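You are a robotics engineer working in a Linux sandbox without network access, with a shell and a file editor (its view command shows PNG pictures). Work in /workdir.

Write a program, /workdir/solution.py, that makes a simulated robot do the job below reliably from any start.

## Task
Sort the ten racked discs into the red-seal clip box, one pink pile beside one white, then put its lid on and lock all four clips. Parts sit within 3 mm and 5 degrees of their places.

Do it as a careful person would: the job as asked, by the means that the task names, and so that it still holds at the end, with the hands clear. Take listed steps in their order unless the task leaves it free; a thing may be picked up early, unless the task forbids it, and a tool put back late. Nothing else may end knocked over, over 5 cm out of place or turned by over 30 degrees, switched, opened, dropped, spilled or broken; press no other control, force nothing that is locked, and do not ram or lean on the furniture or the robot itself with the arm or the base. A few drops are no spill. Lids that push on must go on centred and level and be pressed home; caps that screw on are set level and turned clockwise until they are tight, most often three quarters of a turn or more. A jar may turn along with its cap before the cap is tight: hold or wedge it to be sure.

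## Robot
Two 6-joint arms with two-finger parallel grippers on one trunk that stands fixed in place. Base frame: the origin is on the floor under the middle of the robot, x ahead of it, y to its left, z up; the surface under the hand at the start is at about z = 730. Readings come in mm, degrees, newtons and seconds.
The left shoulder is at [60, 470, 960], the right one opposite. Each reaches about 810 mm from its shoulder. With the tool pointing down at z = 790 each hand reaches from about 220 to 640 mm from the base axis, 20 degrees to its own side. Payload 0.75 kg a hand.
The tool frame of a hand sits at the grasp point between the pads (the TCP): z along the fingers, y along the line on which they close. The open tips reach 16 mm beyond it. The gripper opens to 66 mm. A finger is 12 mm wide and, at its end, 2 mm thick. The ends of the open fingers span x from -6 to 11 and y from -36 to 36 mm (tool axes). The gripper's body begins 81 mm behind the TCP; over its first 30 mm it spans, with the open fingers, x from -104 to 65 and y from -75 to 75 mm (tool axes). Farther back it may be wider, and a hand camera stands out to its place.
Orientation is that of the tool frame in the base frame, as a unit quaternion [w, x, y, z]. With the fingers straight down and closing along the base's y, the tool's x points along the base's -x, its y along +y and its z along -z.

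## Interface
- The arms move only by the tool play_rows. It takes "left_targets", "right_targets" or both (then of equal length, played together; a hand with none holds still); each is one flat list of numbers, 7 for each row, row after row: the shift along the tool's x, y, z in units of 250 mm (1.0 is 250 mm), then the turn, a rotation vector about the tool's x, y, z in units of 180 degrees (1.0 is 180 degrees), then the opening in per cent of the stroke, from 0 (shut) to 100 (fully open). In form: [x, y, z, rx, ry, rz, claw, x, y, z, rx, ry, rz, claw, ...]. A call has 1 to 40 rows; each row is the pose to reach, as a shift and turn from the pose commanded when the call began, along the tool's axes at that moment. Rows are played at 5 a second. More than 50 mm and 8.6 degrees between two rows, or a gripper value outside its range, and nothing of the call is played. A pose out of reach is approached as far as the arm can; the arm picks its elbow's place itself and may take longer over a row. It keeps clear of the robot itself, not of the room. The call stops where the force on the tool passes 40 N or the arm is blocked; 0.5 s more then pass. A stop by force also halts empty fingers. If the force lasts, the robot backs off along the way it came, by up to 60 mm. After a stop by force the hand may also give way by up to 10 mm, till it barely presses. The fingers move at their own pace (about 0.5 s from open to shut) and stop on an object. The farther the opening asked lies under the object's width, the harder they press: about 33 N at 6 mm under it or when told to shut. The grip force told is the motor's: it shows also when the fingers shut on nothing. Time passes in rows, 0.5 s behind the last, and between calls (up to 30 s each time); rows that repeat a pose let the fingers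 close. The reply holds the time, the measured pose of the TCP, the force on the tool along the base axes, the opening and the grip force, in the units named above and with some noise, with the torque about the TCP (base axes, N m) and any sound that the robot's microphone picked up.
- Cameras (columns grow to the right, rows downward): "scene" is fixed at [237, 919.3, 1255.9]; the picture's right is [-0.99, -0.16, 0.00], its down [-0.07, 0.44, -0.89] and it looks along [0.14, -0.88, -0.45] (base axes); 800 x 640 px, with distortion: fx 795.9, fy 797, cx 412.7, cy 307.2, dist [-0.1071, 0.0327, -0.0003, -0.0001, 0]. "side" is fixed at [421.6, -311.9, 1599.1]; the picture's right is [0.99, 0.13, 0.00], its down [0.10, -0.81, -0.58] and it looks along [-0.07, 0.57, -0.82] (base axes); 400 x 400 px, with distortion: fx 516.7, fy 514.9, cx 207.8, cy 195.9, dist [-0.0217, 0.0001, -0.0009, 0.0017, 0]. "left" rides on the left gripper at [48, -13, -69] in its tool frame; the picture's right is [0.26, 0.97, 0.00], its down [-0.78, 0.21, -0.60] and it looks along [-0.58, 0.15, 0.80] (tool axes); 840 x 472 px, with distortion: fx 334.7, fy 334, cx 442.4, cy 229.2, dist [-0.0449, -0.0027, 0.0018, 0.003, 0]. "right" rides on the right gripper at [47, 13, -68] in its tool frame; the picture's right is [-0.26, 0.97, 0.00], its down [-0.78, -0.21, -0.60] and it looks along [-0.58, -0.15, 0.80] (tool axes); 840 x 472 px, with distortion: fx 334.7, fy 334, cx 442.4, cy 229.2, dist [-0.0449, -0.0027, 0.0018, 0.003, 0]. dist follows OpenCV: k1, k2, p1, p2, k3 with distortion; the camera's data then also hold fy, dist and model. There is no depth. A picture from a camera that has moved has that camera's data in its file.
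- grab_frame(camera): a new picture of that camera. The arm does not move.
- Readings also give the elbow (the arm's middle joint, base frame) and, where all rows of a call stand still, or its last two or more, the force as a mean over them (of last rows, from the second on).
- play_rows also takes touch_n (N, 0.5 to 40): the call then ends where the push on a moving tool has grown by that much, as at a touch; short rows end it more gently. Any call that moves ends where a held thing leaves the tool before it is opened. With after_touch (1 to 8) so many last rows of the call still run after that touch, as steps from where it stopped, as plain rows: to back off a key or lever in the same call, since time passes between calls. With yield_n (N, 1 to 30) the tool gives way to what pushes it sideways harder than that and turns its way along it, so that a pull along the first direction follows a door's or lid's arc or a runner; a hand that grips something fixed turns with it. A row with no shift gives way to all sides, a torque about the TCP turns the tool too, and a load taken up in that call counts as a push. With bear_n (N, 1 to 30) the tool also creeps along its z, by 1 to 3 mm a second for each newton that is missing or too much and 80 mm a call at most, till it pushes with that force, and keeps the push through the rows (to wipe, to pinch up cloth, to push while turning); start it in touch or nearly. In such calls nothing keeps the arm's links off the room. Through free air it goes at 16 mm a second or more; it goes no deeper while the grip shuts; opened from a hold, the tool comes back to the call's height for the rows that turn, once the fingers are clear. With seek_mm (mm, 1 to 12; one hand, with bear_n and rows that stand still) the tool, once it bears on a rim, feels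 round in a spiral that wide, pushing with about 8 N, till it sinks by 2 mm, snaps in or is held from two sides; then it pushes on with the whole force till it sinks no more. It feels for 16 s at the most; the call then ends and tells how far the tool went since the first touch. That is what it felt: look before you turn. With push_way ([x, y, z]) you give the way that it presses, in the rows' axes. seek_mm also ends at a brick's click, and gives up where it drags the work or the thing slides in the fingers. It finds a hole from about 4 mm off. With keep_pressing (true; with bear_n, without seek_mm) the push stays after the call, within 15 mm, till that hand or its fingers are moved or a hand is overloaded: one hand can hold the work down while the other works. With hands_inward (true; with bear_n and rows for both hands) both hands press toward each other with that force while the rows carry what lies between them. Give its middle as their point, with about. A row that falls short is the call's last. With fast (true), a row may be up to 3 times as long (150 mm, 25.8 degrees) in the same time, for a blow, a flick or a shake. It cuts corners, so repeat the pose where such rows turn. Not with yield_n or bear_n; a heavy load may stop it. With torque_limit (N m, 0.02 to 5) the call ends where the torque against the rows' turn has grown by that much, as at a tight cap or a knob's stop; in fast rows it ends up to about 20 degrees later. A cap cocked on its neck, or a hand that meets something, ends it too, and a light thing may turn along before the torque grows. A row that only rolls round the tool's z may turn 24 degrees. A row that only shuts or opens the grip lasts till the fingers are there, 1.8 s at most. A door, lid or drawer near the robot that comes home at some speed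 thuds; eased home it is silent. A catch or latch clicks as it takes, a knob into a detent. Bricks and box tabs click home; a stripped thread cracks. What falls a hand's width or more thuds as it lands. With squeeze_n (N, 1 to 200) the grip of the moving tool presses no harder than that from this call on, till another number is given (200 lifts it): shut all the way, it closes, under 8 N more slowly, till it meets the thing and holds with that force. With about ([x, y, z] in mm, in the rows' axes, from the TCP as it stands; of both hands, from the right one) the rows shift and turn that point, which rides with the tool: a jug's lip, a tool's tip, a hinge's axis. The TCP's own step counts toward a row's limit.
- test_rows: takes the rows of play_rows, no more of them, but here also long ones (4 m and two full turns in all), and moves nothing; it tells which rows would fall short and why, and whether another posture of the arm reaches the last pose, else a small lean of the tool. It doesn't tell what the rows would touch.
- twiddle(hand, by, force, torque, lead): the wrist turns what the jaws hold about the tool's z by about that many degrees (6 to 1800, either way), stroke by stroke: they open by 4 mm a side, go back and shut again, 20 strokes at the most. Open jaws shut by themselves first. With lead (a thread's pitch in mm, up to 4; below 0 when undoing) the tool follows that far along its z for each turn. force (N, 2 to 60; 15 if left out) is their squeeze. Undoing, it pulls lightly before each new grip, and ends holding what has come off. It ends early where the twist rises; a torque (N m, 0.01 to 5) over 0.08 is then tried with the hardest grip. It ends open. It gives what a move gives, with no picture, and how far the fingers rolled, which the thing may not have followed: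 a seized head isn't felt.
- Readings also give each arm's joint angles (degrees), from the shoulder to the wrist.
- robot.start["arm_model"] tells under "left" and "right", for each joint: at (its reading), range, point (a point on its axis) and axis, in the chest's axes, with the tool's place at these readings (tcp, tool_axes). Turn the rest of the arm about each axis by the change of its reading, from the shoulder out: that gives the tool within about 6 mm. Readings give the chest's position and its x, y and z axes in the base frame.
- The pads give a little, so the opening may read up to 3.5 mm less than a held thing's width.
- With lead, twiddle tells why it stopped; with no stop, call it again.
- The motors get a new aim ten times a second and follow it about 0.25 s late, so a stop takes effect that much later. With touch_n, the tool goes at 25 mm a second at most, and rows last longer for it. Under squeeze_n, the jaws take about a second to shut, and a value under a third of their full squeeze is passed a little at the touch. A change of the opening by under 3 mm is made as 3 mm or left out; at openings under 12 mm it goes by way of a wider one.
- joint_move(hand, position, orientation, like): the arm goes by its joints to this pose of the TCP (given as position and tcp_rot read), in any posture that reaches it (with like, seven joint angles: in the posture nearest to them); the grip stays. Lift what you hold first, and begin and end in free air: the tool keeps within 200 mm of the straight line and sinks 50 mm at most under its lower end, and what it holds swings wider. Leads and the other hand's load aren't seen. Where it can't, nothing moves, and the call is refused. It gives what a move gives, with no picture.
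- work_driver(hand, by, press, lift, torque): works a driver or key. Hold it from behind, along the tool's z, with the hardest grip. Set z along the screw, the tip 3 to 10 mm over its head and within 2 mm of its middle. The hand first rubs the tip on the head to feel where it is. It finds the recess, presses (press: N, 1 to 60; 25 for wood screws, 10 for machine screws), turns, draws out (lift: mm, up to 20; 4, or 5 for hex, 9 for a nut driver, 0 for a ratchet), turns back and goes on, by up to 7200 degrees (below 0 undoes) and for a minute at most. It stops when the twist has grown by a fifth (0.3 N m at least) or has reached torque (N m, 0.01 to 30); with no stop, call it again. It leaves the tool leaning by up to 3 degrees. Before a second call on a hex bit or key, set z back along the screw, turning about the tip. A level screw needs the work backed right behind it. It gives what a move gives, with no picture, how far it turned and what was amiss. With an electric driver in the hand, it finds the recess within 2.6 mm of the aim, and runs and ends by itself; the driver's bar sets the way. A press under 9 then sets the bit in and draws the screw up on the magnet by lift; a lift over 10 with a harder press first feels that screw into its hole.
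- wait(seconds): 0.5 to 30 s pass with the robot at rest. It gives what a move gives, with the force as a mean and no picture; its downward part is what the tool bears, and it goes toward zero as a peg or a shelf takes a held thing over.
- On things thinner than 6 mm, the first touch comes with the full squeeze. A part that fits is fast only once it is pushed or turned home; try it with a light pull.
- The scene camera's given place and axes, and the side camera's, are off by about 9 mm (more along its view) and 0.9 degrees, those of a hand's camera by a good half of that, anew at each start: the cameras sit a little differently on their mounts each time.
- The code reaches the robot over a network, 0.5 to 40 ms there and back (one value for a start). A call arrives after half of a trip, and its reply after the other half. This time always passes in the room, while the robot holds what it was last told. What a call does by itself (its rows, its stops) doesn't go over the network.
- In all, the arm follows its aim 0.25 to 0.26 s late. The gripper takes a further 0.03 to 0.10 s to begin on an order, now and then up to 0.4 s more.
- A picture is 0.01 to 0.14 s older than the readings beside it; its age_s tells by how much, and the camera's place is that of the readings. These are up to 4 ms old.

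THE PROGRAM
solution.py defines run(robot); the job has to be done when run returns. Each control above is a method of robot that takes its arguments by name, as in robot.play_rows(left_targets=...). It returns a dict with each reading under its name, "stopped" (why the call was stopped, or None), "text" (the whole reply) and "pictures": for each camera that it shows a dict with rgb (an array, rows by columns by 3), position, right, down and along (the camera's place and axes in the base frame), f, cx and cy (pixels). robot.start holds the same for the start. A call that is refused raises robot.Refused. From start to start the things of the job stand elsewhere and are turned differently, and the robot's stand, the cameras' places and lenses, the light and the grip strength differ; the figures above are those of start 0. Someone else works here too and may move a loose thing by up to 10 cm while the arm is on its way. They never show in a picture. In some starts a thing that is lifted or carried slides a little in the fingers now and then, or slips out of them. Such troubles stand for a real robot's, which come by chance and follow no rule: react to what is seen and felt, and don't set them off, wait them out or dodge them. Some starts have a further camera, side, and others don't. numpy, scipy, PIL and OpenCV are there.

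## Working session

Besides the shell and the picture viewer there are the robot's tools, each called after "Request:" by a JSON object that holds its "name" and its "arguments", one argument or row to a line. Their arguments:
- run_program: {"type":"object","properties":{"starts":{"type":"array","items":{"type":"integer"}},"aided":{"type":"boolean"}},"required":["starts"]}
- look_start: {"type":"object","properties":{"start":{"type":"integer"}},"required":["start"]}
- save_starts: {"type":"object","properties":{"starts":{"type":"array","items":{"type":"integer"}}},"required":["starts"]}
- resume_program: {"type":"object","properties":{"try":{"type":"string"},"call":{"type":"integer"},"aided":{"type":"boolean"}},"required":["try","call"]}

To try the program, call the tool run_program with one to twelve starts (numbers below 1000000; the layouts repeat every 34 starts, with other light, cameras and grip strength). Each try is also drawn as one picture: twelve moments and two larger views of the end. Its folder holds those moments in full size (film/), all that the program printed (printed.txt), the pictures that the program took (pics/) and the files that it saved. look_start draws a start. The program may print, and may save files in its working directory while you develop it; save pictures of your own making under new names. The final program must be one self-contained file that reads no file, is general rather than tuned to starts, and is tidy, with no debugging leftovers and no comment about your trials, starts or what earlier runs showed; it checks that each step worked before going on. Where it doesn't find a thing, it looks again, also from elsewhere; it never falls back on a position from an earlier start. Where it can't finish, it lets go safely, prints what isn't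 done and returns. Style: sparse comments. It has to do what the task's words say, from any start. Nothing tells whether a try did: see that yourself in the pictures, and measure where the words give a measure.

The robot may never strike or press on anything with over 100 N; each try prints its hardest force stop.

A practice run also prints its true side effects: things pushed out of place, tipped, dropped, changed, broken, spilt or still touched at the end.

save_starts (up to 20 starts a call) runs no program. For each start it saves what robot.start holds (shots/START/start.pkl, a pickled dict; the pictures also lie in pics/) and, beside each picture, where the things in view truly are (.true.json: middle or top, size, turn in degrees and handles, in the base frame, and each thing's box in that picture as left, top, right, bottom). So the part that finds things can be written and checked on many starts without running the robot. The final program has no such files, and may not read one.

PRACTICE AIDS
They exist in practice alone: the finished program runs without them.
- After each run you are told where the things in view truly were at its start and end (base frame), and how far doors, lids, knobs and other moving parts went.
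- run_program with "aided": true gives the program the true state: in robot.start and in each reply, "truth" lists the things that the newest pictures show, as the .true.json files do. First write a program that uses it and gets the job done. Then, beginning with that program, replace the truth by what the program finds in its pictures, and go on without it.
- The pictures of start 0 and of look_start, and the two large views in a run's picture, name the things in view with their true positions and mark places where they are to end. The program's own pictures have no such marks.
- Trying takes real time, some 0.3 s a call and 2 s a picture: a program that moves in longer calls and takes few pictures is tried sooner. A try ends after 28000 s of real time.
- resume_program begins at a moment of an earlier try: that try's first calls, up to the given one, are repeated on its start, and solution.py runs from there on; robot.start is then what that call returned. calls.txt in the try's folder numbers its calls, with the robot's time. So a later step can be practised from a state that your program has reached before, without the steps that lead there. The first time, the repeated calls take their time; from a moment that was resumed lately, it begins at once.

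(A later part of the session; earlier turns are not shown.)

```bash
cd /workdir && sed -n 318,525p dev/src/60_job.py
```

```text
    def least_move(self, thing, reachable):
        """A short move of a thing over the table after which reachable() holds."""
        start = thing.local
        for needed in SLIDES:
            move = needed + 4 * unit(needed)
            thing.local = shift(*move) @ start
            allowed = (thing is self.world.lid or norm(thing.slid + move) < 45) and not crowded(self.world, thing)
            thing.local = shift(*needed) @ start
            helps = allowed and reachable()
            thing.local = start
            if helps:
                return move
        raise Trouble(f"no arm reaches far enough at the {thing.kind}")

    def check_move(self, arm, thing, move):
        """Sees how far a thing has gone that the hand was to move."""
        start = thing.pose
        self.world.place(thing, shift(*move) @ start, 6 * RESTING)
        self.sight(arm, thing, arm.pose[:3, :3])
        thing.slid += thing.pose[:3, 3] - start[:3, 3]

    def drag(self, arm, disc, plan):
        """Draws a rack along by one of its discs, to where the others are within reach."""
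        world, rack = self.world, disc.rack
        move = self.least_move(rack, lambda: self.plan_pick(arm, Room(world), disc, [plan]) and self.within_reach(rack))
        self.reach_disc(arm, disc, plan)
        with contextlib.suppress(Trouble):
            self.grip(arm, 0, 4)
            self.straight(arm, shift(*move + Z) @ arm.pose, step=3, rest=2)
        self.grip(arm, PICKING)
        world.drop_disc()
        self.rise(arm, 55, step=9)
        self.check_move(arm, rack, move)

    def press_on(self, thing, move):
        """Presses both fingertips on top of a thing, and slides it over the table by this move."""
        world = self.world
        spots = [(0, 0, -2)] if thing is world.lid else [(0, y, RACK[2]) for y in (-18, 18, -54, 54)]
        grips = [level(*spot, yaw) @ DOWN @ shift(*-TIP) for spot in spots for yaw in range(0, 360, 30)]
        options = [(0, [thing.pose @ G, shift(*move) @ thing.pose @ G, up(45) @ thing.pose @ G], G) for G in grips]
        room = Room(world, [world.lid, world.box] if thing is world.lid else [thing])
        arm, grip = self.best_arm(room, options, 40, thing)
        self.arrive(arm, lambda: up(45) @ thing.pose @ grip, thing, 40)
        self.straight(arm, up(24) @ thing.pose @ grip, step=8)
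        stages = [(height * Z, 0 * Z) for height in (16, 7)] + [(0 * Z, -14 * Z)]
        stages += [(share * move, -14 * Z + 5.5 * unit(move)) for share in np.linspace(0, 1, 3 + int(norm(move) / 5))]
        commands = [arm.bearing(shift(*way) @ thing.pose @ grip, force) for way, force in stages]
        self.push(arm, commands, [40] * len(commands))
        self.lift_off(arm, [up(height) @ arm.pose for height in (10, 25, 50)])
        self.check_move(arm, thing, move)

    # Discs

    def pile_frame(self, colour):
        """The frame on top of a pile, with x toward its end of the box."""
        return spin(0, 0, PILE_END[colour]) @ shift(PILE_X, 0, BOX_FLOOR + DISC_PITCH * self.counts[colour])

    def plan_pick(self, arm, room, disc, plans=PICKS):
        options, seated, drawn = [], disc.drawn(0), up(45) @ disc.drawn(30)
        for plan in plans:
            G = disc_grip(seated, *plan)
            options.append((abs(plan[1]) / 15 + max(abs(plan[1]) - 40, 0) / 6, [G, up(75) @ G, disc_grip(drawn, *plan)], plan))
        return choose(arm, room, options, PICKING, need=3)

    def plan_lay(self, arm, colour, held):
        pile, options = self.world.box.pose @ self.pile_frame(colour), []
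        for plan in itertools.product((0, -15, 15, -30, 30), range(0, 41, 8), (0, 180)):
            poses = [disc_release(pile, h, *plan) @ inv(held) for h in (75, 0)]
            poses += [letting_down(pile, slope, *plan) for slope in (63 - plan[1], 16)]
            options.append((abs(plan[0]) / 3 + abs(plan[1] - 26) / 6, poses, plan))
        return choose(arm, Room(self.world), options, (2, 6, LOWERING, LOWERING), need=2, ample=7)

    def plan_discs(self):
        """The best way to each racked disc that is within reach, as (cost, arm, disc, plan), the easiest first."""
        world, choices, room = self.world, [], Room(self.world)
        lays = {(arm, colour): self.plan_lay(arm, colour, shift(*TIP + (DISC_R - BITE) * Z))
                for arm in self.arms.values() for colour in self.counts}
        for disc in world.racked:
            ways = []
            for arm in self.arms.values():
                pick, lay = self.plan_pick(arm, room, disc), lays[arm, disc.colour]
                if pick:
                    # Piles that grow together keep each other at their ends of the box.
                    cost = pick[0] + (lay[0] if lay else 30) + 4 * (arm is not self.last) + 6 * self.counts[disc.colour]
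                    ways.append((cost, arm, disc, pick[1]))
            choices += sorted(ways, key=lambda way: way[0])[:1]
        return sorted(choices, key=lambda choice: choice[0])

    def within_reach(self, rack):
        room = Room(self.world)
        return all(any(self.plan_pick(arm, room, disc) for arm in self.arms.values())
                   for disc in self.world.racked if disc.rack is rack)

    def take_disc(self, arm):
        self.grip(arm, 0, 4)
        centre = (inv(arm.pose) @ self.world.disc.pose)[:3, 3] * (1, 0, 1)
        self.world.place(self.world.disc, shift(*centre), (1.5, 0.4, 1.0, 0.6, 0.01, 0.6), arm)

    def reach_disc(self, arm, disc, plan):
        """Brings the open fingers to either side of a racked disc."""
        world = self.world
        self.last, world.current = arm, disc
        world.place(world.disc, disc.seat, (1.5, 1, 0.5, 1.5, 0.01, 0.8), disc.rack)

        def goal(height=75):
            tip = apply(disc_grip(world.disc.pose, *plan), TIP) + height * Z
            return pose(disc_grip(disc.drawn(0), *plan)[:3, :3], tip) @ shift(*-TIP)

        self.arrive(arm, goal, disc.rack, PICKING, world.disc)
        self.approach(arm, goal, (28, 0), [world.disc, disc.rack])

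    def next_disc(self):
        """Picks the easiest disc, but keeps one in each rack till last, to draw the rack along by if need be."""
        racked, choices = self.world.racked, [choice[1:] for choice in self.plan_discs()]
        for i, (arm, disc, plan) in enumerate(choices):
            spare = any(other.rack is disc.rack for _, other, _ in choices[:i])
            if spare or sum(other.rack is disc.rack for other in racked) == 1:
                return self.pick_disc(arm, disc, plan)
        if choices:
            return self.drag(*choices[0])
        rack = racked[0].rack
        return self.press_on(rack, self.least_move(rack, lambda: self.within_reach(rack)))

    def pick_disc(self, arm, disc, plan):
        world = self.world
        self.reach_disc(arm, disc, plan)
        self.take_disc(arm)
        world.racked.remove(disc)
        hold = inv(disc.drawn(0)) @ arm.pose
        self.straight(arm, *[disc.drawn(height) @ hold for height in (5, 10, 15, 21, 30)], step=10, rest=0)
        self.rise(arm, 45, step=20, rest=2)
        if world.disc not in self.look(arm) and arm.opening < 0.1:
            world.racked.append(disc)
            world.drop_disc()
            raise Trouble("the fingers came up empty")

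    def hand_over(self, giver):
        """Passes the disc to the other hand, in the air between the two."""
        world, choices = self.world, []
        taker = next(arm for arm in self.arms.values() if arm is not giver)
        sign, room = np.sign(giver.shoulder[1]), Room(world)
        held = shift(*world.disc.local[:3, 3])
        for y, yaw in itertools.product((-40, 0, 40), (-15, 0, 15)):
            centre = level(360, y, 930, 90 + yaw)
            gives = [(0, [T], T) for T in (centre @ spin(0, 60 * sign, 0) @ spin(0, 0, flip) @ DOWN @ inv(held)
                                           for flip in (0, 180))]
            takes = [(0, [G, G @ up(-70)], G) for G in (disc_grip(centre, 0, -60 * sign),
                                                        disc_grip(centre, 180, 60 * sign))]
            give, take = choose(giver, room, gives, 26), choose(taker, room, takes, 30)
            if give and take:
                choices.append((give[0] + take[0], give[1], take[1]))
        if not choices:
            raise Trouble("the hands cannot meet")
        _, give, take = min(choices, key=lambda choice: choice[0])
        grip = inv(give @ world.disc.local) @ take
        self.travel(giver, give)
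        self.look(giver)

        def goal(back):
            return world.disc.pose @ grip @ up(-back)

        self.go(taker, goal(70), 30)
        self.look(taker)
        self.approach(taker, goal, (30, 0), [world.disc])
        self.take_disc(taker)
        self.grip(giver, 26)
        self.straight(giver, giver.pose @ up(-60), step=12)
        self.look(taker)

    def lay_disc(self):
        world = self.world
        arm, colour = world.disc.parent, world.current.colour
        best = self.plan_lay(arm, colour, world.disc.local)
        if not best:
            return self.hand_over(arm)
        if not world.racked and not self.squared:
            self.squared = True
            for side, end in ((1, 1), (1, -1), (-1, -1), (-1, 1)):
                self.square_pile(arm, end, side)
            return

        def goal(height=75):
            return disc_release(world.box.pose @ self.pile_frame(colour), height, *best[1]) @ inv(world.disc.local)

        self.arrive(arm, goal, world.box)
        if world.current.colour != colour:
            return
        self.approach(arm, goal, (20, 0), [world.box, *world.piles.values()])
        R, (way, tilt, flip) = arm.pose[:3, :3], best[1]
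        pile = world.box.pose @ self.pile_frame(colour)
        aside = shift(np.clip(TIP[0] - world.disc.local[0, 3], -4, 4), 0, 0)
        rise = DISC_PITCH * (max(self.counts.values()) - self.counts[colour])
        slopes = np.linspace(74 - tilt, np.degrees(np.arcsin((13 + rise) / (2 * DISC_R))), 6)
        top = self.pile_frame(colour) @ up(DISC_T / 2) @ spin(90, 0, 0)
        self.grip(arm, LOOSE, 2)
        self.counts[colour] += 1
        world.place(world.disc, inv(world.box.pose) @ leaning(pile, way, 90 - slopes[-1]) @ up(DISC_R), LEANING, world.box)
        with contextlib.suppress(Trouble):
            # The fingers open wide only once they are away from the end wall.
            self.straight(arm, letting_down(pile, slopes[0], way, tilt, flip, LOOSE, 14) @ aside, step=6, rest=0)
            self.straight(arm, *[letting_down(pile, slope, way, tilt, flip) @ aside for slope in slopes[1:]],
                          step=6, opening=LOWERING)
            self.steer_disc(arm, pile @ spin(0, 0, way))
        world.drop_disc()
        world.place(world.piles[colour], top, (3, 0.2, 3, 0.2, 0.01, 0.2), world.box)
        back = arm.pose @ up(-14)
        self.straight(arm, back, step=5, rest=0)
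        self.straight(arm, lifted(arm, back, 60, 0.15 * arm.stretched), step=20)
```

```bash
cd /workdir && cat dev/src/30_world.py
```

```text
# ------------------------------------------------------------------- world

RESTING = np.array([1, 1, 0.01, 0.01, 0.01, 0.6])
SLIDING = {"disc": np.array([5, 0.2, 7, 0.3, 0, 0.3]), "lid": np.array([4, 4, 4, 4, 4, 3])}
FACE = np.vstack([circle(r, n) for r, n in ((8, 5), (16, 10), (23, 14), (29, 18))])


class Thing:
    """Something whose pose is tracked, relative to the base, to a tool or to another thing."""

    def __init__(self, kind):
        self.kind = kind
        self.parent = self.local = None
        self.height = TABLE + (LID_ON_BLOCK if kind == "lid" else 0)
        self.share = self.weakest = 0.0
        self.count = self.visible = self.misses = 0
        self.tracked = True
        self.slid = np.zeros(3)

    @property
    def pose(self):
        return self.local if self.parent is None else self.parent.pose @ self.local


class Disc:
    """One of the ten discs, with the colour seen on it so far."""

    def __init__(self, rack, slot):
        self.rack, self.slot, self.seat = rack, slot, shift(0, slot, DISC_IN_RACK)
        self.red = self.weight = 0.0

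    def drawn(self, height):
        """Its pose when drawn this far out of the slot, rolled toward the rack's middle so that it cannot jam."""
        roll = np.sign(self.slot) * min(0.7 + 0.4 * height, 9)
        return self.rack.pose @ shift(0, self.slot, RACK[2]) @ spin(roll, 0, 0) @ up(DISC_IN_RACK - RACK[2] + height)

    @property
    def colour(self):
        return "pink" if self.red > 0.1 * self.weight else "white"


class World:
    """A Kalman filter over the arms' errors, the cameras and the things."""

    def __init__(self, arms, scene):
        self.arms = arms
        self.racks = [Thing("rack"), Thing("rack")]
        self.box, self.lid = Thing("box"), Thing("lid")
        self.disc = Thing("disc")
        self.piles = {"pink": Thing("disc"), "white": Thing("disc")}
        self.wall = Thing("wall")
        self.wall.local, self.wall.tracked, self.wall_score = shift(530, 0, TABLE), False, 0
        self.loose = [*self.racks, self.box, self.lid]
        self.things = [*self.loose, self.disc, *self.piles.values(), self.wall]
        self.cameras = {name: Thing("camera") for name in (*SIDES, "scene")}
        self.racked = [Disc(rack, slot) for rack in self.racks for slot in SLOTS]
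        self.current = None
        self.block_pose = None
        self.block, first = {}, 0
        for key in [*arms.values(), *self.cameras.values(), *self.things]:
            self.block[key] = slice(first, first + (len(ARM_DOUBT) if isinstance(key, Arm) else 6))
            first = self.block[key].stop
        self.cover = np.zeros((first, first))
        for side, arm in arms.items():
            self.doubt(arm, ARM_DOUBT)
            self.place(self.cameras[side], arm.given_mount, np.zeros(6), arm)
        self.place(self.cameras["scene"], scene.given, (7, 7, 14, 0.8, 0.8, 0.8))

    def doubt(self, key, sigma):
        self.cover[self.block[key], self.block[key]] += np.diag(np.square(sigma))

    def place(self, thing, local, sigma=np.zeros(6), parent=None):
        thing.local, thing.parent = local, parent
        self.cover[self.block[thing]] = self.cover[:, self.block[thing]] = 0
        self.doubt(thing, sigma)

    def travelled(self, arm, angles):
        """The part of a joint's error that varies with posture is forgotten as the joint turns."""
        keep = np.exp(-abs(angles) / 25)
        fade = np.ones(len(self.cover))
        fade[self.block[arm]][15:] = keep
        self.cover *= np.outer(fade, fade)
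        self.doubt(arm, np.r_[np.zeros(15), REST_DOUBT * np.sqrt(1 - keep ** 2)])
        arm.error[15:] *= keep

    def frame(self, key, state, known):
        """The pose of a tool or thing at this state, and its change with the state."""
        if key not in known:
            block, slope = self.block[key], np.zeros((6, len(state)))
            if isinstance(key, Arm):
                T, slope[:, block] = key.locate(state[block])
            else:
                T, slope[:, block] = key.local @ twist(state[block]), np.eye(6)
                if key.parent is not None:
                    above, moves = self.frame(key.parent, state, known)
                    T, slope = above @ T, slope + adjoint(T) @ moves
            known[key] = T, slope
        return known[key]

    def predict(self, view):
        view.pose = self.cameras[view.name].pose

    def standing(self):
        """The discs outside the box whose places are known, with their poses."""
        found = [(d, d.rack.pose @ d.seat) for d in self.racked
                 if d.rack.local is not None and d is not self.current]
        return found + [(self.current, self.disc.pose)] if self.current else found

    def drop_disc(self):
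        self.current = self.disc.parent = self.disc.local = None

    def hidden(self, eye, P, thing=None):
        hidden = np.zeros(len(P), bool)
        for _, T in self.standing():
            hidden |= behind_disc(T, eye, P)
        if isinstance(self.lid.parent, Arm) and thing is not self.lid:
            hidden |= behind_lid(self.lid.pose, eye, P)
        return hidden

    def outline(self, view, thing):
        T, eye = thing.pose, view.pose[:3, 3]
        edges = OUTLINES[thing.kind](apply(inv(T), eye))
        P = apply(T, edges.points)
        hidden = self.hidden(eye, P, thing)
        if thing.parent in self.racks:
            hidden |= P[:, 2] < TABLE + RACK[2] + 3
        return edges.only(~hidden)

    def fit(self, view, things, guess=True):
        """Fits the state to a picture, and notes for each thing how well it agrees."""
        outlines = {thing: self.outline(view, thing) for thing in things}
        outlines = {thing: edges for thing, edges in outlines.items() if len(edges.points)}
        for thing in things:
            thing.share, thing.count, thing.visible = 0.0, 0, 0

        # Each outline may also be a little off in this picture alone.
        n = len(self.cover)
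        slack = [0.15 + 0.001 * norm(thing.pose[:3, 3] - view.pose[:3, 3]) for thing in outlines]
        prior = block_diag(self.cover, np.diag(np.square(np.outer(slack, (1, 1, 2, 0.7, 0.7, 0.5)).ravel())))

        def matches(state, reach):
            known, pairs = {}, []
            camera, slope = self.frame(self.cameras[view.name], state, known)
            for i, (thing, edges) in enumerate(outlines.items()):
                own = slice(n + 6 * i, n + 6 * i + 6)
                T, moves = self.frame(thing, state, known)
                match = Match(view, edges, inv(camera) @ T @ twist(state[own]), reach)
                J = match.by_camera @ slope + match.by_thing @ moves
                J[:, own] = match.by_thing
                pairs.append((match, J))
            return pairs

        zero = np.zeros(len(prior))
        if not outlines:
            return zero, self.cover
        state, spread = gamble(matches, prior, zero) if guess else (zero, 9)
        tries = [settle(matches, prior, state, spread)]
        for _ in range(3 if spread > 10 else 0):
            if agreement(tries[-1][2])[0] > 0.85:
                break
            again = gamble(matches, prior, tries[-1][0] * RNG.integers(2))[0]
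            tries.append(settle(matches, prior, again, spread))
        state, cover, pairs = max(tries, key=lambda t: agreement(t[2])[1])
        for thing, (match, _) in zip(outlines, pairs):
            thing.count, thing.visible = int(match.good.sum()), int(match.visible.sum())
            thing.share = thing.count / max(thing.visible, 1)
            thing.weakest = match.weakest(match.side)
            if thing.kind != "disc":
                # A thing that has slid along one of its sides still fits that side.
                thing.share = min(thing.share, 1.4 * match.weakest(match.side % 2))
        return state[:n], cover[:n, :n]

    def update(self, view, things=None):
        """Takes in a picture. Things that do not lie on its edges are left out; returns the others."""
        things = [t for t in things or self.things if t.local is not None and t.tracked]
        for thing in things:
            if thing.parent is None:
                self.doubt(thing, 0.12 * RESTING)
        while things:
            state, cover = self.fit(view, things)
            bad = [t for t in things if t.share < 0.55 and t.count]
            if not bad:
                self.accept(state, cover)
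                break
            things.remove(min(bad, key=lambda t: t.share))
        self.predict(view)
        return [t for t in things if t.count >= (10 if t.kind == "disc" else 16)]

    def accept(self, state, cover):
        self.cover = (cover + cover.T) / 2
        for key, block in self.block.items():
            if isinstance(key, Arm):
                key.error += state[block]
            elif key.local is not None:
                key.local = key.local @ twist(state[block])

    def read_colours(self, view, seen):
        eye, grey = view.pose[:3, 3], np.median(view.channels["red"][::4, ::4])
        for disc, T in self.standing():
            if (self.disc if disc is self.current else disc.rack) not in seen:
                continue
            P = apply(T, FACE)
            keep = view.shows(view.pixels(P)) & ~self.hidden(eye, P) & (P[:, 2] > TABLE + RACK[2] + 6)
            if keep.sum() >= 6 and view.breadth(T) > 9:
                weight = keep.mean() * min(view.breadth(T), 40)
                disc.red += weight * np.clip(view.median("red", P[keep]) - grey, -0.05, 0.25)
                disc.weight += weight

    def follow_slide(self, view, thing):
        """Seeks a held thing that may have slid in the fingers. Returns whether it was found."""
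        before = self.cover.copy()
        self.doubt(thing, SLIDING[thing.kind])
        state, cover = self.fit(view, [thing])
        found = thing.share > 0.78 and thing.count >= 15
        if thing is self.disc:
            # The box's rim can pass for the edge of a disc that sits higher, but a disc only slides downward.
            move = thing.pose[:3, :3] @ state[self.block[thing]][:3]
            found = found and norm(move) > 3.5 and move[2] < 0
        self.cover = before
        if found:
            self.accept(state, cover)
        return found

    def find(self, view, thing, near=None, heights=None):
        """Looks for a thing all over the table, or near a pose. Returns whether it was found."""
        before, best = (thing.local, self.cover.copy(), thing.count, thing.visible), None
        heights = [thing.height] if heights is None else heights
        for T in [T for height in heights for T in candidates(view, thing.kind, height, near)]:
            if before[0] is not None and T[:, 0] @ before[0][:, 0] < 0:
                T = T @ spin(0, 0, 180)
            if any(overlap(thing.kind, T, t) for t in self.loose if t is not thing):
                continue
            askew = T[2, 3] > TABLE + BOX[2]
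            self.place(thing, T, (60, 60, 2, 1.5, 1.5, 20) if askew else (60, 60, 0.3, 0.1, 0.1, 20))
            state, cover = self.fit(view, [thing], guess=False)
            enough = thing.count >= 66
            if thing.kind == "rack":
                enough = thing.count >= 52 and thing.weakest > 0.55 and self.shows_discs(view, thing, state, near is None)
            if enough and thing.share > 0.7 and (best is None or thing.count * thing.share > best[0]):
                best = (thing.count * thing.share, T, state, cover, thing.count, thing.visible)
        if best is None:
            thing.local, self.cover, thing.count, thing.visible = before
            return False
        _, thing.local, state, cover, thing.count, thing.visible = best
        thing.height = thing.local[2, 3]
        for disc in self.racked:
            if disc.rack is thing and near is None:
                disc.red = disc.weight = 0.0
        self.accept(state, cover)
        self.predict(view)
        return True

    def shows_discs(self, view, rack, state, needed):
        """Whether the rack's discs stand out from its wood at this state. A wooden floor has none."""
        camera, T = (self.frame(key, state, {})[0] for key in (self.cameras[view.name], rack))
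        T = view.pose @ inv(camera) @ T
        discs = [T @ disc.seat for disc in self.racked if disc.rack is rack]
        top = view.median("wood", apply(T, grid((-36, 36), range(-85, 86, 10), (RACK[2],))))
        faces = [view.median("wood", apply(D, FACE[FACE[:, 2] > -5])) for D in discs if view.breadth(D) > 5]
        faces = [face for face in faces if face is not None]
        return top is not None and len(faces) >= needed * min(2, len(discs)) and all(face < 0.75 * top for face in faces)

    def find_wall(self, view):
        """Takes the wall's place from this picture if it shows there better than in any before."""
        score, T = table_edge(view, self.lid.pose)
        if score > max(self.wall_score, 4):
            # The wall shares the errors of the lid, beside which it was seen.
            wall, lid, A = self.block[self.wall], self.block[self.lid], adjoint(inv(self.lid.pose) @ T)
            self.cover[wall] = A @ self.cover[lid]
            self.cover[:, wall] = self.cover[:, lid] @ A.T
            self.wall.local, self.wall_score = T, score


def overlap(kind, T, other):
    """Whether a thing at T would lie well inside another."""
    if other.local is None or other.parent is not None or not other.tracked or T[2, 3] > TABLE + BOX[2]:
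        return False
    size = {"rack": RACK[:2], "box": BOX[:2], "lid": LID}
    inner = grid((-0.7, -0.35, 0, 0.35, 0.7), (-0.7, 0, 0.7), (0,)) * (*size[kind], 1)
    return bool((abs(apply(inv(other.pose) @ T, inner)[:, :2]) < size[other.kind] - 5).all(1).any())


def candidates(view, kind, height, near=None, count=6):
    """The poses at which a thing's rectangle best fits the picture as laid out on the table."""
    cell = 2.0
    middle, half = ((430, 110), 235) if near is None else (near[:2, 3], 125)
    axis = (np.arange(2 * half + 1) - half) * cell
    gx, gy = np.meshgrid(axis, axis)
    channel, heights, size = {"rack": ("wood", (0, RACK[2]), RACK[:2]), "box": ("light", (57.5,), (77, 49.5)),
                              "lid": ("red", (0,), (76.6, 49.3))}[kind]
    layers = []
    for z in heights:
        uv = view.pixels(np.stack([gx + middle[0], gy + middle[1], 0 * gx + height + z], -1))
        layer = cv2.GaussianBlur(sample(view.channels[channel], uv), (0, 0), 0.7)
        layers.append(np.where(view.shows(uv), layer / view.floor[channel], np.nan).astype(np.float32))
    peaks = []
    for yaw in range(0, 180, 3):
        R = about("z", yaw)[:2, :2]
        warp = np.c_[R, half - R @ (half, half)]
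        maps = [cv2.warpAffine(m, warp, m.shape, flags=cv2.INTER_LINEAR | cv2.WARP_INVERSE_MAP,
                               borderValue=np.nan) for m in layers]
        eye = R.T @ (view.pose[:2, 3] - middle)
        score = 0
        for k, sign in itertools.product((0, 1), (1, -1)):
            if kind == "rack":
                low, high = (np.roll(m, 2 * sign, 1 - k) - np.roll(m, -2 * sign, 1 - k) for m in maps)
                edge = np.where((eye[k] - (gx, gy)[k]) * sign > 0, low, high) / 6
            else:
                edge = (maps[0] - np.maximum(np.roll(maps[0], 3, 1 - k), np.roll(maps[0], -3, 1 - k))) / 2
            edge = np.nan_to_num(np.clip(edge, -0.3, 1))
            length = int(2 * (size[1 - k] - 8) / cell) | 1
            line = cv2.blur(edge, (1, length) if k == 0 else (length, 1))
            line = cv2.dilate(line, np.ones((1, 3) if k == 0 else (3, 1)))
            score = score + np.roll(line, -sign * round(size[k] / cell), 1 - k)
        for _ in range(3):
            row, col = np.unravel_index(score.argmax(), score.shape)
            peaks.append((score[row, col], *(R @ (axis[col], axis[row]) + middle), yaw))
            score[max(row - 12, 0):row + 13, max(col - 12, 0):col + 13] = -9
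    kept = []
    for _, x, y, yaw in sorted(peaks, reverse=True):
        again = any(np.hypot(x - a, y - b) < 20 and abs((yaw - c + 90) % 180 - 90) < 20 for a, b, c in kept)
        if 180 < x < 720 and not again and len(kept) < count:
            kept.append((x, y, yaw))
    poses = [level(x, y, height, yaw) for x, y, yaw in kept]
    # The edge of a disc can pass for the end of its rack.
    return poses + [T @ shift(0, y, 0) for T in poses[:2] for y in (-18, 18) if kind == "rack"]


def table_edge(view, lid):
    """How clearly the grey table meets the lighter, warmer wall behind the lid, and the frame of that edge."""
    xs, found = np.arange(42, 240, 2.0), []
    P = grid(xs, np.arange(-380, 381, 8.0), (0,))
    for yaw in np.arange(-3, 3.1, 0.5):
        T = level(*lid[:2, 3], TABLE, yaw)
        uv = view.pixels(apply(T, P)).reshape(len(xs), -1, 2)
        clear = view.shows(uv) & ~behind_lid(lid, view.pose[:3, 3], apply(T, P)).reshape(len(xs), -1)
        tint = sample(view.channels["light"], uv) + 5 * sample(view.channels["wood"], uv)
        score = (np.clip(tint[4:] - tint[:-4], -0.4, 0.4) * clear[4:] * clear[:-4]).sum(1)
        score = np.convolve(score, np.ones(3) / 3, "same")
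        found.append((score.max(), T @ shift(xs[2 + score.argmax()], 0, 0)))
    return max(found, key=lambda edge: edge[0])


def flap_haze(view, lid, k, wall):
    """How much lighter than the table it is where flap k would stand out; None if the picture cannot tell."""
    F = lid @ spin(0, 0, 90 * k) @ shift(HINGE[k % 2], 0, 1)
    eye = apply(inv(F), view.pose[:3, 3])
    P = grid((7, 10, 13, 26, 29, 32), np.linspace(-0.7, 0.7, 11) * FLAP_HALF[k % 2], (0,))
    rays = apply(F, P) - view.pose[:3, 3]
    behind = (view.pose[0, 3] + rays[:, 0] / rays[:, 2] * (TABLE - view.pose[2, 3])).reshape(6, 11)
    uv = view.pixels(apply(F, P)).reshape(6, 11, 2)
    light, wood = (sample(view.channels[name], uv) for name in ("light", "wood"))
    usable = (view.shows(uv) & (behind > TABLE_EDGE) & (behind < wall[0, 3] - 15)).all(0)
    usable &= (np.ptp(wood, axis=0) < 0.1) & (np.ptp(light[3:], axis=0) < 0.15)
    if eye[0] > 0.15 * eye[2] or usable.sum() < 5:
        return None
    return np.median((light[:3].min(0) - light[3:].mean(0))[usable])
```

```bash
cd /workdir && cat dev/src/50_robot.py dev/src/40_plan.py
```

```text
# ------------------------------------------------------- moving and looking

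class Body:
    """Moves the arms and takes pictures, keeping the world estimate up to date."""

    def __init__(self, robot):
        self.robot = robot
        self.arms = {side: Arm(side, robot.start) for side in SIDES}
        self.world = World(self.arms, View("scene", robot.start["pictures"]["scene"]))
        self.parked = set()
        self.clicks = self.snaps = 0
        self.lost = True

    def take(self, reply):
        self.clicks += reply["text"].count("click")
        self.snaps += reply["text"].count("snap")
        for arm in self.arms.values():
            before = arm.joints
            arm.read(reply)
            self.world.travelled(arm, arm.joints - before)

    def send(self, arm, commands, openings, pressing=False):
        """Plays joint commands; raises Trouble if the arm was stopped or fell short."""
        self.parked.discard(arm)
        try:
            reply = self.robot.play_rows(**{arm.side + "_targets": arm.rows(commands, openings)})
        except self.robot.Refused as refusal:
            raise Trouble(f"a move was refused ({refusal})") from None
        self.take(reply)
        arm.command, arm.asked = commands[-1], openings[-1]
        if "left the tool" in (reply["stopped"] or ""):
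            self.lose(self.held(arm))
        resting = arm.joints - arm.lags(arm.joints).mean(0)
        length, angle = gap(arm.forward(resting), arm.forward(arm.command))
        if reply["stopped"] or "out of reach" in reply["text"] or (not pressing and (length > 22 or angle > 7)):
            arm.command, arm.in_step = arm.joints if reply["stopped"] else resting, False
            raise Trouble(f"the {arm.side} arm did not get there ({reply['stopped'] or 'it fell short'})")

    def push(self, arm, commands, openings):
        """Plays commands that lie beyond what the tool touches."""
        rows = [(q, opening) for a, b, opening in zip([arm.command, *commands], commands, openings)
                for q in dense(arm, [a, b])]
        self.send(arm, *zip(*rows), pressing=True)

    def lift_off(self, arm, poses):
        """Ends a press briskly, and goes on through these poses."""
        commands = [arm.bearing(T, 0 * Z) for T in (arm.pose, *poses)]
        self.push(arm, [0.4 * arm.command + 0.6 * commands[0], *commands[1:]], [arm.asked] * len(commands))

    def resync(self, arm):
        """In free air, gives an absolute command, so that later rows start from a known pose."""
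        command = arm.joints - arm.lags(arm.joints).mean(0)
        T = arm.forward(command)
        x, y, z, w = Rotation.from_matrix(T[:3, :3]).as_quat().tolist()
        try:
            self.take(self.robot.joint_move(hand=arm.side, position=T[:3, 3].tolist(), orientation=[w, x, y, z]))
        except self.robot.Refused:
            return
        arm.command, arm.in_step = command, True

    def follow(self, arm, path, opening=None, rest=1):
        """Leads an arm along a path of readings."""
        commands = arm.commands(path)
        commands = dense(arm, [arm.command] + commands) + commands[-1:] * rest
        for i in range(0, len(commands), 40):
            part = commands[i:i + 40]
            self.send(arm, part, [arm.asked if opening is None else opening] * len(part))

    def straight(self, arm, *goals, step=12.0, **options):
        """Moves the tool straight through true poses, step mm a row."""
        path = []
        for start, goal in zip((arm.pose, *goals), goals):
            length, angle = gap(start, goal)
            n = int(max(1, np.ceil(length / step), np.ceil(angle / min(6, step / 2))))
            path += [arm.aim(blend(start, goal, i / n)) for i in range(1, n + 1)]
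        if any(abs(b - a).max() > 35 or b[2] < 5 for a, b in zip([arm.joints] + path, path)):
            raise Trouble("a straight move is out of the arm's reach")
        self.follow(arm, path, **options)

    def rise(self, arm, height, **options):
        """Lifts the tool straight up, or a little inward where the arm is nearly stretched."""
        self.straight(arm, lifted(arm, arm.pose, height, 0.15 * arm.stretched), **options)

    def nudge(self, arm, goal, within=0.6, tries=3):
        """Brings the tool to a true pose nearby, in free air, learning the joints' lag on the way."""
        for _ in range(tries):
            before, wanted = arm.joints, arm.aim(goal)
            if norm(apply(arm.pose, TIP) - apply(goal, TIP)) < within and gap(arm.pose, goal)[1] < min(within, 0.6):
                return
            self.straight(arm, goal, step=6, rest=2)
            miss = np.clip(arm.joints - wanted, -0.6, 0.6) * (abs(wanted - before) > 0.03)
            share = np.where(wanted > before, [[0.8], [0.2]], [[0.2], [0.8]])
            arm.trim = np.clip(arm.trim + share * miss, -1.2, 1.2)

    def grip(self, arm, opening, rows=3):
        self.send(arm, [arm.command] * rows, [opening] * rows)

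    def held(self, arm):
        return next((t for t in (self.world.disc, self.world.lid) if t.parent is arm), None)

    def lose(self, thing):
        """Notes that a thing has slipped out of the fingers."""
        world = self.world
        if thing is world.disc:
            world.drop_disc()
        elif thing is world.lid:
            world.place(thing, level(*thing.pose[:2, 3], TABLE + LID_ON_TABLE, heading(thing.pose)), 10 * RESTING)
            self.lost = True

    def room(self, arm, skip=()):
        return Room(self.world, skip, self.held(arm))

    def travel(self, arm, goal, opening=None):
        """Takes the tool to a true pose round whatever is in the way, the other arm parked."""
        for other in self.arms.values():
            if other is not arm:
                self.park(other)
        self.go(arm, goal, opening)

    def go(self, arm, goal, opening=None):
        if not arm.in_step:
            self.resync(arm)
        wide = max(arm.opening, opening or 0)
        path = route(arm, self.room(arm), arm.aim(goal), wide)
        last = path[-1] - path[-2]
        self.follow(arm, path[:-1] + [path[-1] - share * last for share in (0.4, 0.12, 0)], opening, rest=2)

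    def park(self, arm):
        if arm not in self.parked:
            self.go(arm, shift(250, arm.shoulder[1], 1080) @ DOWN)
            self.parked.add(arm)

    def picture(self, name):
        view = View(name, self.robot.grab_frame(camera=name)["pictures"][name])
        self.world.predict(view)
        for arm in self.arms.values():
            to_camera = inv(view.pose) @ arm.pose
            for hull, sign in itertools.product(FINGER_HULLS, (1, -1)):
                view.hide(apply(to_camera, (hull + arm.opening / 2 * Y) * (1, sign, 1)))
            if arm.side != name:
                for solid in PALM:
                    view.hide(apply(to_camera, solid.points))
                joints = (arm.shoulder - 100 * Z, arm.shoulder, arm.elbow(arm.joints), apply(arm.pose, -HAND * Z))
                for ends in zip(joints, joints[1:]):
                    view.hide(apply(inv(view.pose), np.vstack([end + grid(*[(-35, 35)] * 3) for end in ends])))
        return view


def dense(arm, commands):
    """Fills in commands so that no row is too long; the first is left out."""
    out = []
    for a, b in zip(commands, commands[1:]):
        length, angle = gap(arm.forward(a), arm.forward(b))
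        n = int(max(1, np.ceil(length / 44), np.ceil(angle / 7.8)))
        out += [b] if n == 1 else dense(arm, [a + (b - a) * i / n for i in range(n + 1)])
    return out


# ---------------------------------------------------------------- planning

class Solid:
    """A convex part that rides with the tool, and the extra room it should be given."""

    def __init__(self, points, room):
        hull = ConvexHull(points)
        self.points, self.room = hull.points[hull.vertices], room
        self.planes = np.unique(hull.equations.round(4), axis=0)

    def distance(self, P):
        return (P @ self.planes[:, :3].T + self.planes[:, 3]).max(1).min()


FINGER = [Solid(FINGER_HULLS[0], 0), Solid(np.vstack([FINGER_HULLS[1], grid((-28, 24), (2, 30), (-81,))]), 1)]
PALM = [Solid(grid((-22, 22), (-75, 75), (-111, -81)), 6),
        Solid(grid((-38, 38), (-36, 36), (-235, -111)), 6),
        Solid(np.vstack([grid((-125, -90), (-23, 23), (-150, -93)), grid((-20,), (-23, 23), (-150, -110))]), 6),
        Solid(grid((20, 68), (-30, 30), (-100, -62)), 4)]
LID_SHAPE = np.vstack([grid((-1, 1), (-1, 1), (-7.5, 3)) * (*half, 1) for half in
                       (LID, (HINGE[0] + FLAP_LENGTH, FLAP_HALF[0]), (FLAP_HALF[1], HINGE[1] + FLAP_LENGTH))])
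DISC_SHAPE = np.vstack([circle(DISC_R, 12) + Y, circle(DISC_R, 12) - Y])


def border(hx, hy, z, step):
    xs, ys = (np.linspace(-h, h, int(2 * h / step) + 2) for h in (hx, hy))
    return np.vstack([grid(xs, (-hy, hy), (z,)), grid((-hx, hx), ys, (z,))])


CLOUDS = {"rack": np.vstack([border(RACK[0] - d, RACK[1], RACK[2], 9) for d in (0, 20)]),
          "box": np.vstack([border(79, 51.5, 60, 5), border(74.4, 46.9, 60, 4), border(73.8, 46.3, 42, 9)]),
          "lid": np.vstack([border(*LID, 3, 7), border(HINGE[0] + FLAP_LENGTH, FLAP_HALF[0] - 8, 3, 9),
                            border(FLAP_HALF[1] - 10, HINGE[1] + FLAP_LENGTH, 3, 9)]),
          "block": border(*BLOCK, 7),
          "turret": np.vstack([apply(up(z) @ spin(90, 0, 0), circle(r, 40))
                               for z, r in ((-120, 100), *((z, 78) for z in range(-105, 61, 15)))]),
          "disc": np.vstack([circle(DISC_R, 40), circle(22, 14)])}


class Room:
    """What a hand must keep clear of, as the world stands now."""

    def __init__(self, world, skip=(), held=None, pressing=False):
        # The robot keeps its commands clear of its base, and a command that presses lies well below the hand.
        self.bench_top = BENCH_TOP + PRESSED * pressing
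        clouds = [grid((BENCH_EDGE,), np.arange(-500, 600, 10), (self.bench_top,))]
        clouds += [arm.shoulder + CLOUDS["turret"] for arm in world.arms.values()]
        clouds += [apply(t.pose, CLOUDS[t.kind]) for t in world.loose
                   if t.local is not None and not isinstance(t.parent, Arm) and t not in skip]
        clouds += [apply(T, CLOUDS["disc"]) for disc, T in world.standing()
                   if disc is not world.current or not isinstance(world.disc.parent, Arm)]
        if world.block_pose is not None:
            clouds.append(apply(world.block_pose, CLOUDS["block"]))
        self.points, self.to_wall = np.vstack(clouds), -inv(world.wall.pose)[0]
        racks = [rack.pose[1, 3] for rack in world.racks if rack.local is not None]
        self.sides = np.add(sorted(racks) if len(racks) == 2 else (-200, 370), (-100, 100))
        self.load = []
        if held is not None:
            self.load = [Solid(apply(held.local, LID_SHAPE if held.kind == "lid" else DISC_SHAPE), 0)]

    def clearance(self, T, opening):
        P = apply(inv(T), self.points)
        P = np.vstack([P[norm(P - (0, 0, -60), axis=1) < 230], (0, 0, 999)])
        least = np.inf
        for solids, sign, out in ((PALM + self.load, 1, 0), (FINGER, 1, opening / 2), (FINGER, -1, opening / 2)):
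            mirror = np.array([1, sign, 1])
            for solid in solids:
                x, y, z = apply(T, (solid.points + out * Y) * mirror).T
                # Cords and fittings may hang on the wall to either side of the work.
                fittings = np.minimum(abs(y - np.clip(y, *self.sides)), 40)
                wall = self.to_wall[0] * x + self.to_wall[1] * y + self.to_wall[3] - fittings
                fixed = np.min([z - TABLE, wall, np.maximum(x - BENCH_EDGE, z - self.bench_top)])
                least = min(least, min(fixed, solid.distance(P * mirror - out * Y)) - solid.room)
        return least


def crowded(world, thing):
    """Whether a rack, or the lid with the box under it, all but touches something else."""
    own = apply(thing.pose, CLOUDS["box" if thing is world.lid else "rack"])[:, :2]
    others = [apply(t.pose, CLOUDS[t.kind]) for t in world.loose if t is not thing and t.parent is None]
    others = np.vstack([*others, apply(world.block_pose, CLOUDS["block"])])
    return own[:, 0].min() < BENCH_EDGE + 4 or distance_matrix(own, others[:, :2]).min() < 6


def strain(arm, q):
    """How awkward a posture is, and how far it lies from the present one."""
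    near_limit = np.maximum(14 - np.minimum(q - JOINT_LOW, JOINT_HIGH - q), 0).sum()
    return 0.5 * near_limit + 0.02 * abs(q[3]) + 0.01 * abs(q[5]) + 0.008 * abs(q - arm.joints).sum()


def choose(arm, room, options, opening, need=2.0, ample=10.0):
    """The best of (cost, poses, plan) options that the arm reaches with room to spare: (cost, plan) or None."""
    ranked = []
    for cost, poses, plan in options:
        postures = []
        for T in poses:
            postures.append(arm.aim(T))
            if not arm.reaches(postures[-1]):
                break
        else:
            if abs(np.diff(postures, axis=0)).max(initial=0) < 60:
                cost += max(strain(arm, q) for q in postures) + arm.whim * RNG.random()
                ranked.append((cost, poses, plan))
    best = None
    for cost, poses, plan in sorted(ranked, key=lambda option: option[0]):
        if best and cost >= best[0]:
            break
        clearance = np.inf
        for T, width in zip(poses, np.broadcast_to(opening, len(poses))):
            clearance = min(clearance, room.clearance(T, width))
            if clearance < need:
                break
        cost += 10 * max(ample - clearance, 0) / (ample - need)
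        if clearance >= need and (best is None or cost < best[0]):
            best = cost, plan
    return best


def joint_path(arm, a, b, step=36.0):
    middle = arm.forward((a + b) / 2)
    length, angle = np.add(gap(arm.forward(a), middle), gap(middle, arm.forward(b)))
    n = int(max(2, np.ceil(length / step), np.ceil(angle / 6.5), np.ceil(abs(b - a).max() / 9)))
    return [a + (b - a) * i / n for i in range(1, n + 1)]


def lifted(arm, T, height, inward):
    """A pose raised by this height, and drawn toward the shoulder by a share of it."""
    return shift(*height * (Z + inward * unit((arm.shoulder - T[:3, 3]) * (1, 1, 0)))) @ T


def raised(arm, q, height):
    return np.clip(arm.inverse(lifted(arm, arm.forward(q), height, 0.4)), JOINT_LOW, JOINT_HIGH)


def route(arm, room, goal, opening):
    """A path of readings to the goal, as low and direct as leaves room on the way."""
    start = arm.joints
    ends = [room.clearance(arm.true_pose(q), opening) for q in (start, goal)]
    best = None
    for first, last in ((0, 0), (40, 0), (0, 40), (40, 40), (90, 40), (40, 90), (90, 90), (150, 150), (230, 230)):
        stations = [start] + [raised(arm, q, h) for q, h in ((start, first), (goal, last)) if h] + [goal]
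        path = [q for a, b in zip(stations, stations[1:]) for q in joint_path(arm, a, b)]
        spare = min(room.clearance(arm.true_pose(q), opening)
                    - min(24, ends[0] - 2 + 2 * (i + 1), ends[1] - 2 + 2 * (len(path) - 1 - i))
                    for i, q in enumerate(path))
        if spare >= 0:
            return path
        if best is None or spare > best[0]:
            best = spare, path
    if best[0] < -14:
        raise Trouble("no clear way for the arm")
    return best[1]


def sighting(R, mount, target, distance, aside):
    """The tool's pose, turned by R, at which its camera sees the target clear of the fingers."""
    return pose(R, target - R @ (mount[:3, 3] * (1, 0, 1) + distance * unit(np.array([-0.36, aside, 1]))))
```

```bash
cd /workdir && cat dev/aid.py dev/full.py dev/res.py; cat dev/clipaid.py | head -60
```

```text
import re,pickle,time,sys,types,os,traceback
np.set_printoptions(precision=1,suppress=True,linewidth=200)
_m=types.ModuleType('sol'); sys.modules['sol']=_m
def _register():
    for _n,_c in list(globals().items()):
        if isinstance(_c,type) and _c.__module__ in(__name__,'sol','builtins') and _n in('Arm','World','Thing','Disc','Job','Dbg','E','View','Trouble'):
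            _c.__module__='sol'; setattr(_m,_n,_c)
_log=open('log.txt','w',buffering=1)
def log(*a): print(*a,file=_log)
def truth(rep):
    t=rep.get('truth',[]); return t['things'] if isinstance(t,dict) else t
class Proxy:
    def __init__(s,r,n=0): s._r=r; s.n=n; s.t=0; s.pic=0; s.reply=r.start; s.things=[]; s.known={re.sub(r'[-\d.]+','',l)[:25] for l in r.start['text'].split('\n')}
    def __getattr__(s,k):
        a=getattr(s._r,k)
        if k in('start','Refused'): return a
        def call(*x,**kw):
            s.n+=1; rep=a(*x,**kw); s.reply=rep; s.t=rep.get("time_s",s.t)
            if k=='grab_frame': s.things=truth(rep); s.pic+=1
            extra=[l[:200] for l in rep['text'].split('\n') if 'heard' in l or 'out of reach' in l or re.sub(r'[-\d.]+','',l)[:25] not in s.known]
            s.known|={re.sub(r'[-\d.]+','',l)[:25] for l in extra}
            if extra or rep['stopped']: log(f'   #{s.n}',k,rep['stopped'],extra)
            return rep
        return call
def mark(view,world,name,seen=()):
    im=(255*(np.clip(view.rgb[:,:,::-1],0,255)/255.)**.7).astype(np.uint8).copy()
    for t in world.things:
        if t.local is None or not t.tracked: continue
        uv=view.pixels(apply(t.pose,world.outline(view,t).points))
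        for p in uv[view.shows(uv)] if len(uv) else ():
            if abs(p).max()<2000: cv2.circle(im,(int(p[0]*16),int(p[1]*16)),12,(0,255,0) if t in seen else (0,0,255),-1,cv2.LINE_AA,4)
    cv2.imwrite(name+'.jpg',im,[1,88])
def terr(T,t): return np.r_[T[:2,3]-t['centre'][:2],(heading(T)-t['yaw']+90)%180-90]
class Done(Exception): pass
class Dbg(Job):
    def lid_heights(s):
        m=super().lid_heights(); w=s.world; tr={t['name']:t for t in s.robot.things}; B,L=tr.get('red-seal clip box'),tr.get('red-seal lid'); o=''
        if B and L:
            T=level(*B['centre'],B['yaw']); T=T@spin(0,0,180) if T[:,0]@w.lid.pose[:,0]<0 else T
            o=f"true off{apply(inv(T),L['centre'])-(0,0,32)} yaw{(L['yaw']-B['yaw']+90)%180-90} T{L['tilt']} box{B['centre'][:2]} {B['yaw']}"
        if sys._getframe(1).f_code.co_name=='seat_lid': log('  misfit',np.round(abs(m).max(),1),m,o)
        return m
    def shove_lid(s): log('  shove'); super().shove_lid()
    def press_on(s,*a): log('  press'); super().press_on(*a)
    def picture(s,name):
        v=super().picture(name); w=s.world
        if name=='scene' and isinstance(w.lid.parent,Arm):
            import copy
            L=[t for t in s.robot.things if t['name']=='red-seal lid']; B=[t for t in s.robot.things if t['name']=='red-seal clip box']
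            def rel(w):
                if not(L and B): return ''
                return f"err{w.lid.pose[:3,3]-w.box.pose[:3,3]-(np.subtract(L[0]['centre'],B[0]['centre'])+(0,0,31.6))} yaw{(heading(w.lid.pose)-heading(w.box.pose)-L[0]['yaw']+B[0]['yaw']+90)%180-90:.1f} tilt{np.degrees(np.arccos(w.lid.pose[2,2])):.1f} T{L[0]['tilt']}"
            w2=copy.deepcopy(w); r=w2.update(v,w2.loose); log('  SCENE',rel(w),'->',rel(w2),w2.lid.count,w2.lid.visible,w2.lid in r); mark(v,w2,f'w{s.robot.n:04d}',r)
        return v
    most=7; stop_at=None
    def names(s):
        w=s.world; return {w.racks[0]:'r0',w.racks[1]:'r1',w.box:'box',w.lid:'lid',w.disc:'disc',w.piles['pink']:'P',w.piles['white']:'W',w.wall:'wall'}
    def save(s,name):
        r=s.robot; s.robot=None; v=s.__dict__.pop('view',None); s.pic=r.pic; s.truth=r.things; _register(); pickle.dump(s,open(name+'.pkl','wb')); s.robot=r; s.view=v
    def look(s,arm,*a,**k):
        s.save(f'l{s.robot.n+1:04d}')
        s.ln=s.robot.n+1; b=arm.pose; t=time.process_time(); seen=super().look(arm,*a,**k); t=time.process_time()-t; s.report(arm,b,seen,t); return seen
    def watch_disc(s):
        w=s.world; n=s.robot.n+1; th=s.robot.things; b=w.disc.local.copy(); pic=Job.picture; vs=[]
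        def p(name): vs.append(pic(s,name)); return vs[-1]
        s.picture=p; super().watch_disc(); del s.picture
        if not vs: return
        mark(vs[0],w,f'w{n:04d}',[t for t in w.things if t.share>.55]); s.robot.things=th
        log(f'  scene#{n}',' '.join(f'{s.names()[x]}:{x.count}/{x.visible}' for x in [*w.loose,w.disc]),'slide',w.disc.local[:3,3]-b[:3,3])
    def report(s,arm,b,seen,t):
        w=s.world; n=s.ln; mark(s.view,w,f'v{n:04d}',seen); N=s.names()
        o=f'  #{n} {arm.side[0]} t{t:.1f} o{arm.opening:.1f} corr{arm.pose[:3,3]-b[:3,3]} '+' '.join(f"{'' if x in seen else '!'}{N[x]}:{x.count}/{x.visible}" for x in w.things if x.local is not None and x.tracked and (x.visible>=10 or x in seen))
        for x,nm in((w.box,'red-seal clip box'),(w.lid,'red-seal lid')):
            for tr in s.robot.things:
                if tr['name']==nm and x.local is not None and x in seen: o+=f' E{N[x]}{terr(x.pose,tr)}'
        if isinstance(w.disc.parent,Arm): o+=f' held{untwist(w.disc.local)[:4]}'
        B=s.true_box()
        if isinstance(w.disc.parent,Arm) and B is not None and norm(w.disc.pose[:2,3]-B[:2,3])<100:
            e=(inv(w.box.pose)@w.disc.pose)[:3,3]; ds=[apply(inv(B),t['centre']) for t in s.robot.things if t['name']=='greeting disc']
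            if ds: o+=f' inbox{e} err{e-min(ds,key=lambda d:norm(d-e))}'
        if w.disc.parent is w.box and B is not None:
            e=w.disc.local[:3,3]; ds=[(apply(inv(B),t['centre']),t['tilt']) for t in s.robot.things if t['name']=='greeting disc' and 3<t['tilt']<177 and t['centre'][2]<765]
            o+=f' LEAN{e} slope{np.degrees(np.arccos(abs(w.disc.pose[2,1]))):.0f} finger{apply(inv(w.box.pose)@arm.pose,TIP)[1]:.1f} true'+' '.join(f'{p}T{t}' for p,t in ds)
        if isinstance(w.lid.parent,Arm): o+=f' heldlid{w.lid.local[:3,3]} tilt{np.degrees(w.lid.pose[2,:2])}'
        log(o)
    def next_step(s):
        f=super().next_step()
        if f is None: return None
        if f.__name__==s.stop_at: s.save(f's{s.robot.n:04d}'); log('stop',s.robot.n); raise Done()
        def step():
            r=s.robot; s.save(f's{r.n:04d}')
            w=s.world
            log(f'== #{r.n} {f.__name__} t={r.t:.0f} wall={w.wall.pose[0,3]:.0f},{w.wall.pose[1,3]:.0f},{heading(w.wall.pose):.1f},s{w.wall_score:.0f}',' '.join(f'{d.red/max(d.weight,1):.2f}' for d in w.racked+[w.current]*bool(w.current)))
            try: f()
            except Trouble as e:
                log('TROUBLE',e); s.nt=getattr(s,'nt',0)+1
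                if s.nt>=s.most: raise Done()
                raise
            s.after(f.__name__)
        return step
    def true_box(s):
        B=[t for t in s.robot.things if t['name']=='red-seal clip box']
        if not B or s.world.box.local is None: return None
        B=level(*B[0]['centre'][:2],TABLE,B[0]['yaw'])
        return B@spin(0,0,180) if B[:,0]@s.world.box.pose[:,0]<0 else B
    def plan_lay(s,arm,colour,held):
        b=super().plan_lay(arm,colour,held)
        if s.world.disc.parent is arm: log('  plan',colour,b)
        return b
    def square_pile(s,arm,end,side):
        n=s.robot.n; log('  square',end,side); super().square_pile(arm,end,side)
        if s.robot.n==n: log('  SKIPPED')
    def after(s,name):
        w=s.world; B=s.true_box()
        if name=='lay_disc' and B is not None:
            ds=[(apply(inv(B),t['centre']),t['tilt']) for t in s.robot.things if t['name']=='greeting disc']
            log('  true piles',' '.join(f'{p}'+('' if t in(0,180) else f'T{t}') for p,t in sorted(ds,key=lambda d:(d[0][0]>0,d[0][2])) if abs(p[0])<75 and abs(p[1])<50))
        if name=='lay_disc': log('  est piles',[p.local[:2,3] for p in w.piles.values() if p.local is not None],'ASTRAY'*len(s.astray))
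def revive(robot,path):
    _register(); j=pickle.load(open(path,'rb')); j.robot=Proxy(robot,int(path[-8:-4])); return j
def guarded(f):
    try: f()
    except Done: pass
    except Exception: log(traceback.format_exc()); print(traceback.format_exc()[-900:])
def run(robot):
    guarded(Dbg(Proxy(robot)).work)
import glob
def run(robot):
    t=robot.start['time_s']; P=robot.start['left_position']; c=[]
    for run_,n in STATES:
        j=revive(robot,f'/workdir/runs/{run_}/s{n:04d}.pkl')
        tt=float(re.search(rf'== #{n} \w+ t=(\d+)',open(f'/workdir/runs/{run_}/log.txt').read()).group(1))
        c.append((abs(tt-t)+norm(j.arms['left'].pose[:3,3]-P)/20,run_,j))
    _,r,j=min(c,key=lambda c:c[0]); log('resumed',r); j.stop_at=STOP; guarded(j.work)
STOP='lock_clip'
STATES=[('089_start96',479),('089_start109',473),('089_start128',489),('089_start132',479),('089_start147',507),('089_start114',456),('089_start131',584),('089_start87',458)]
def flaps(j): return ' '.join(f"{t['name'][8:11]}{t['now']:.1f}" for t in j.robot.things if 'dot' in t['name'])
def state(j,arm,k,what):
    rep=j.robot.last
    v=j.picture(arm.side); mark(v,j.world,f'v{j.robot.n:04d}'); w=j.world
    F=inv(w.lid.pose@spin(0,0,90*k)@shift(HINGE[k%2],0,0))@arm.pose
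    tips=sorted((apply(F,TIP+s*arm.opening/2*Y) for s in(1,-1)),key=lambda p:p[0])
    log(f'  #{j.robot.n}',what,f"o{arm.opening:.1f} g{rep[arm.side+'_grasp_force']:.0f} f{arm.force@(w.lid.pose@spin(0,0,90*k))[:3,:3]} in{tips[0][::2]} out{tips[1][::2]} roll{np.degrees(np.arcsin(-F[0,2])):.1f}",flaps(j),[(t['centre'],t['tilt']) for t in j.robot.things if t['name'].startswith('red-seal')])
```

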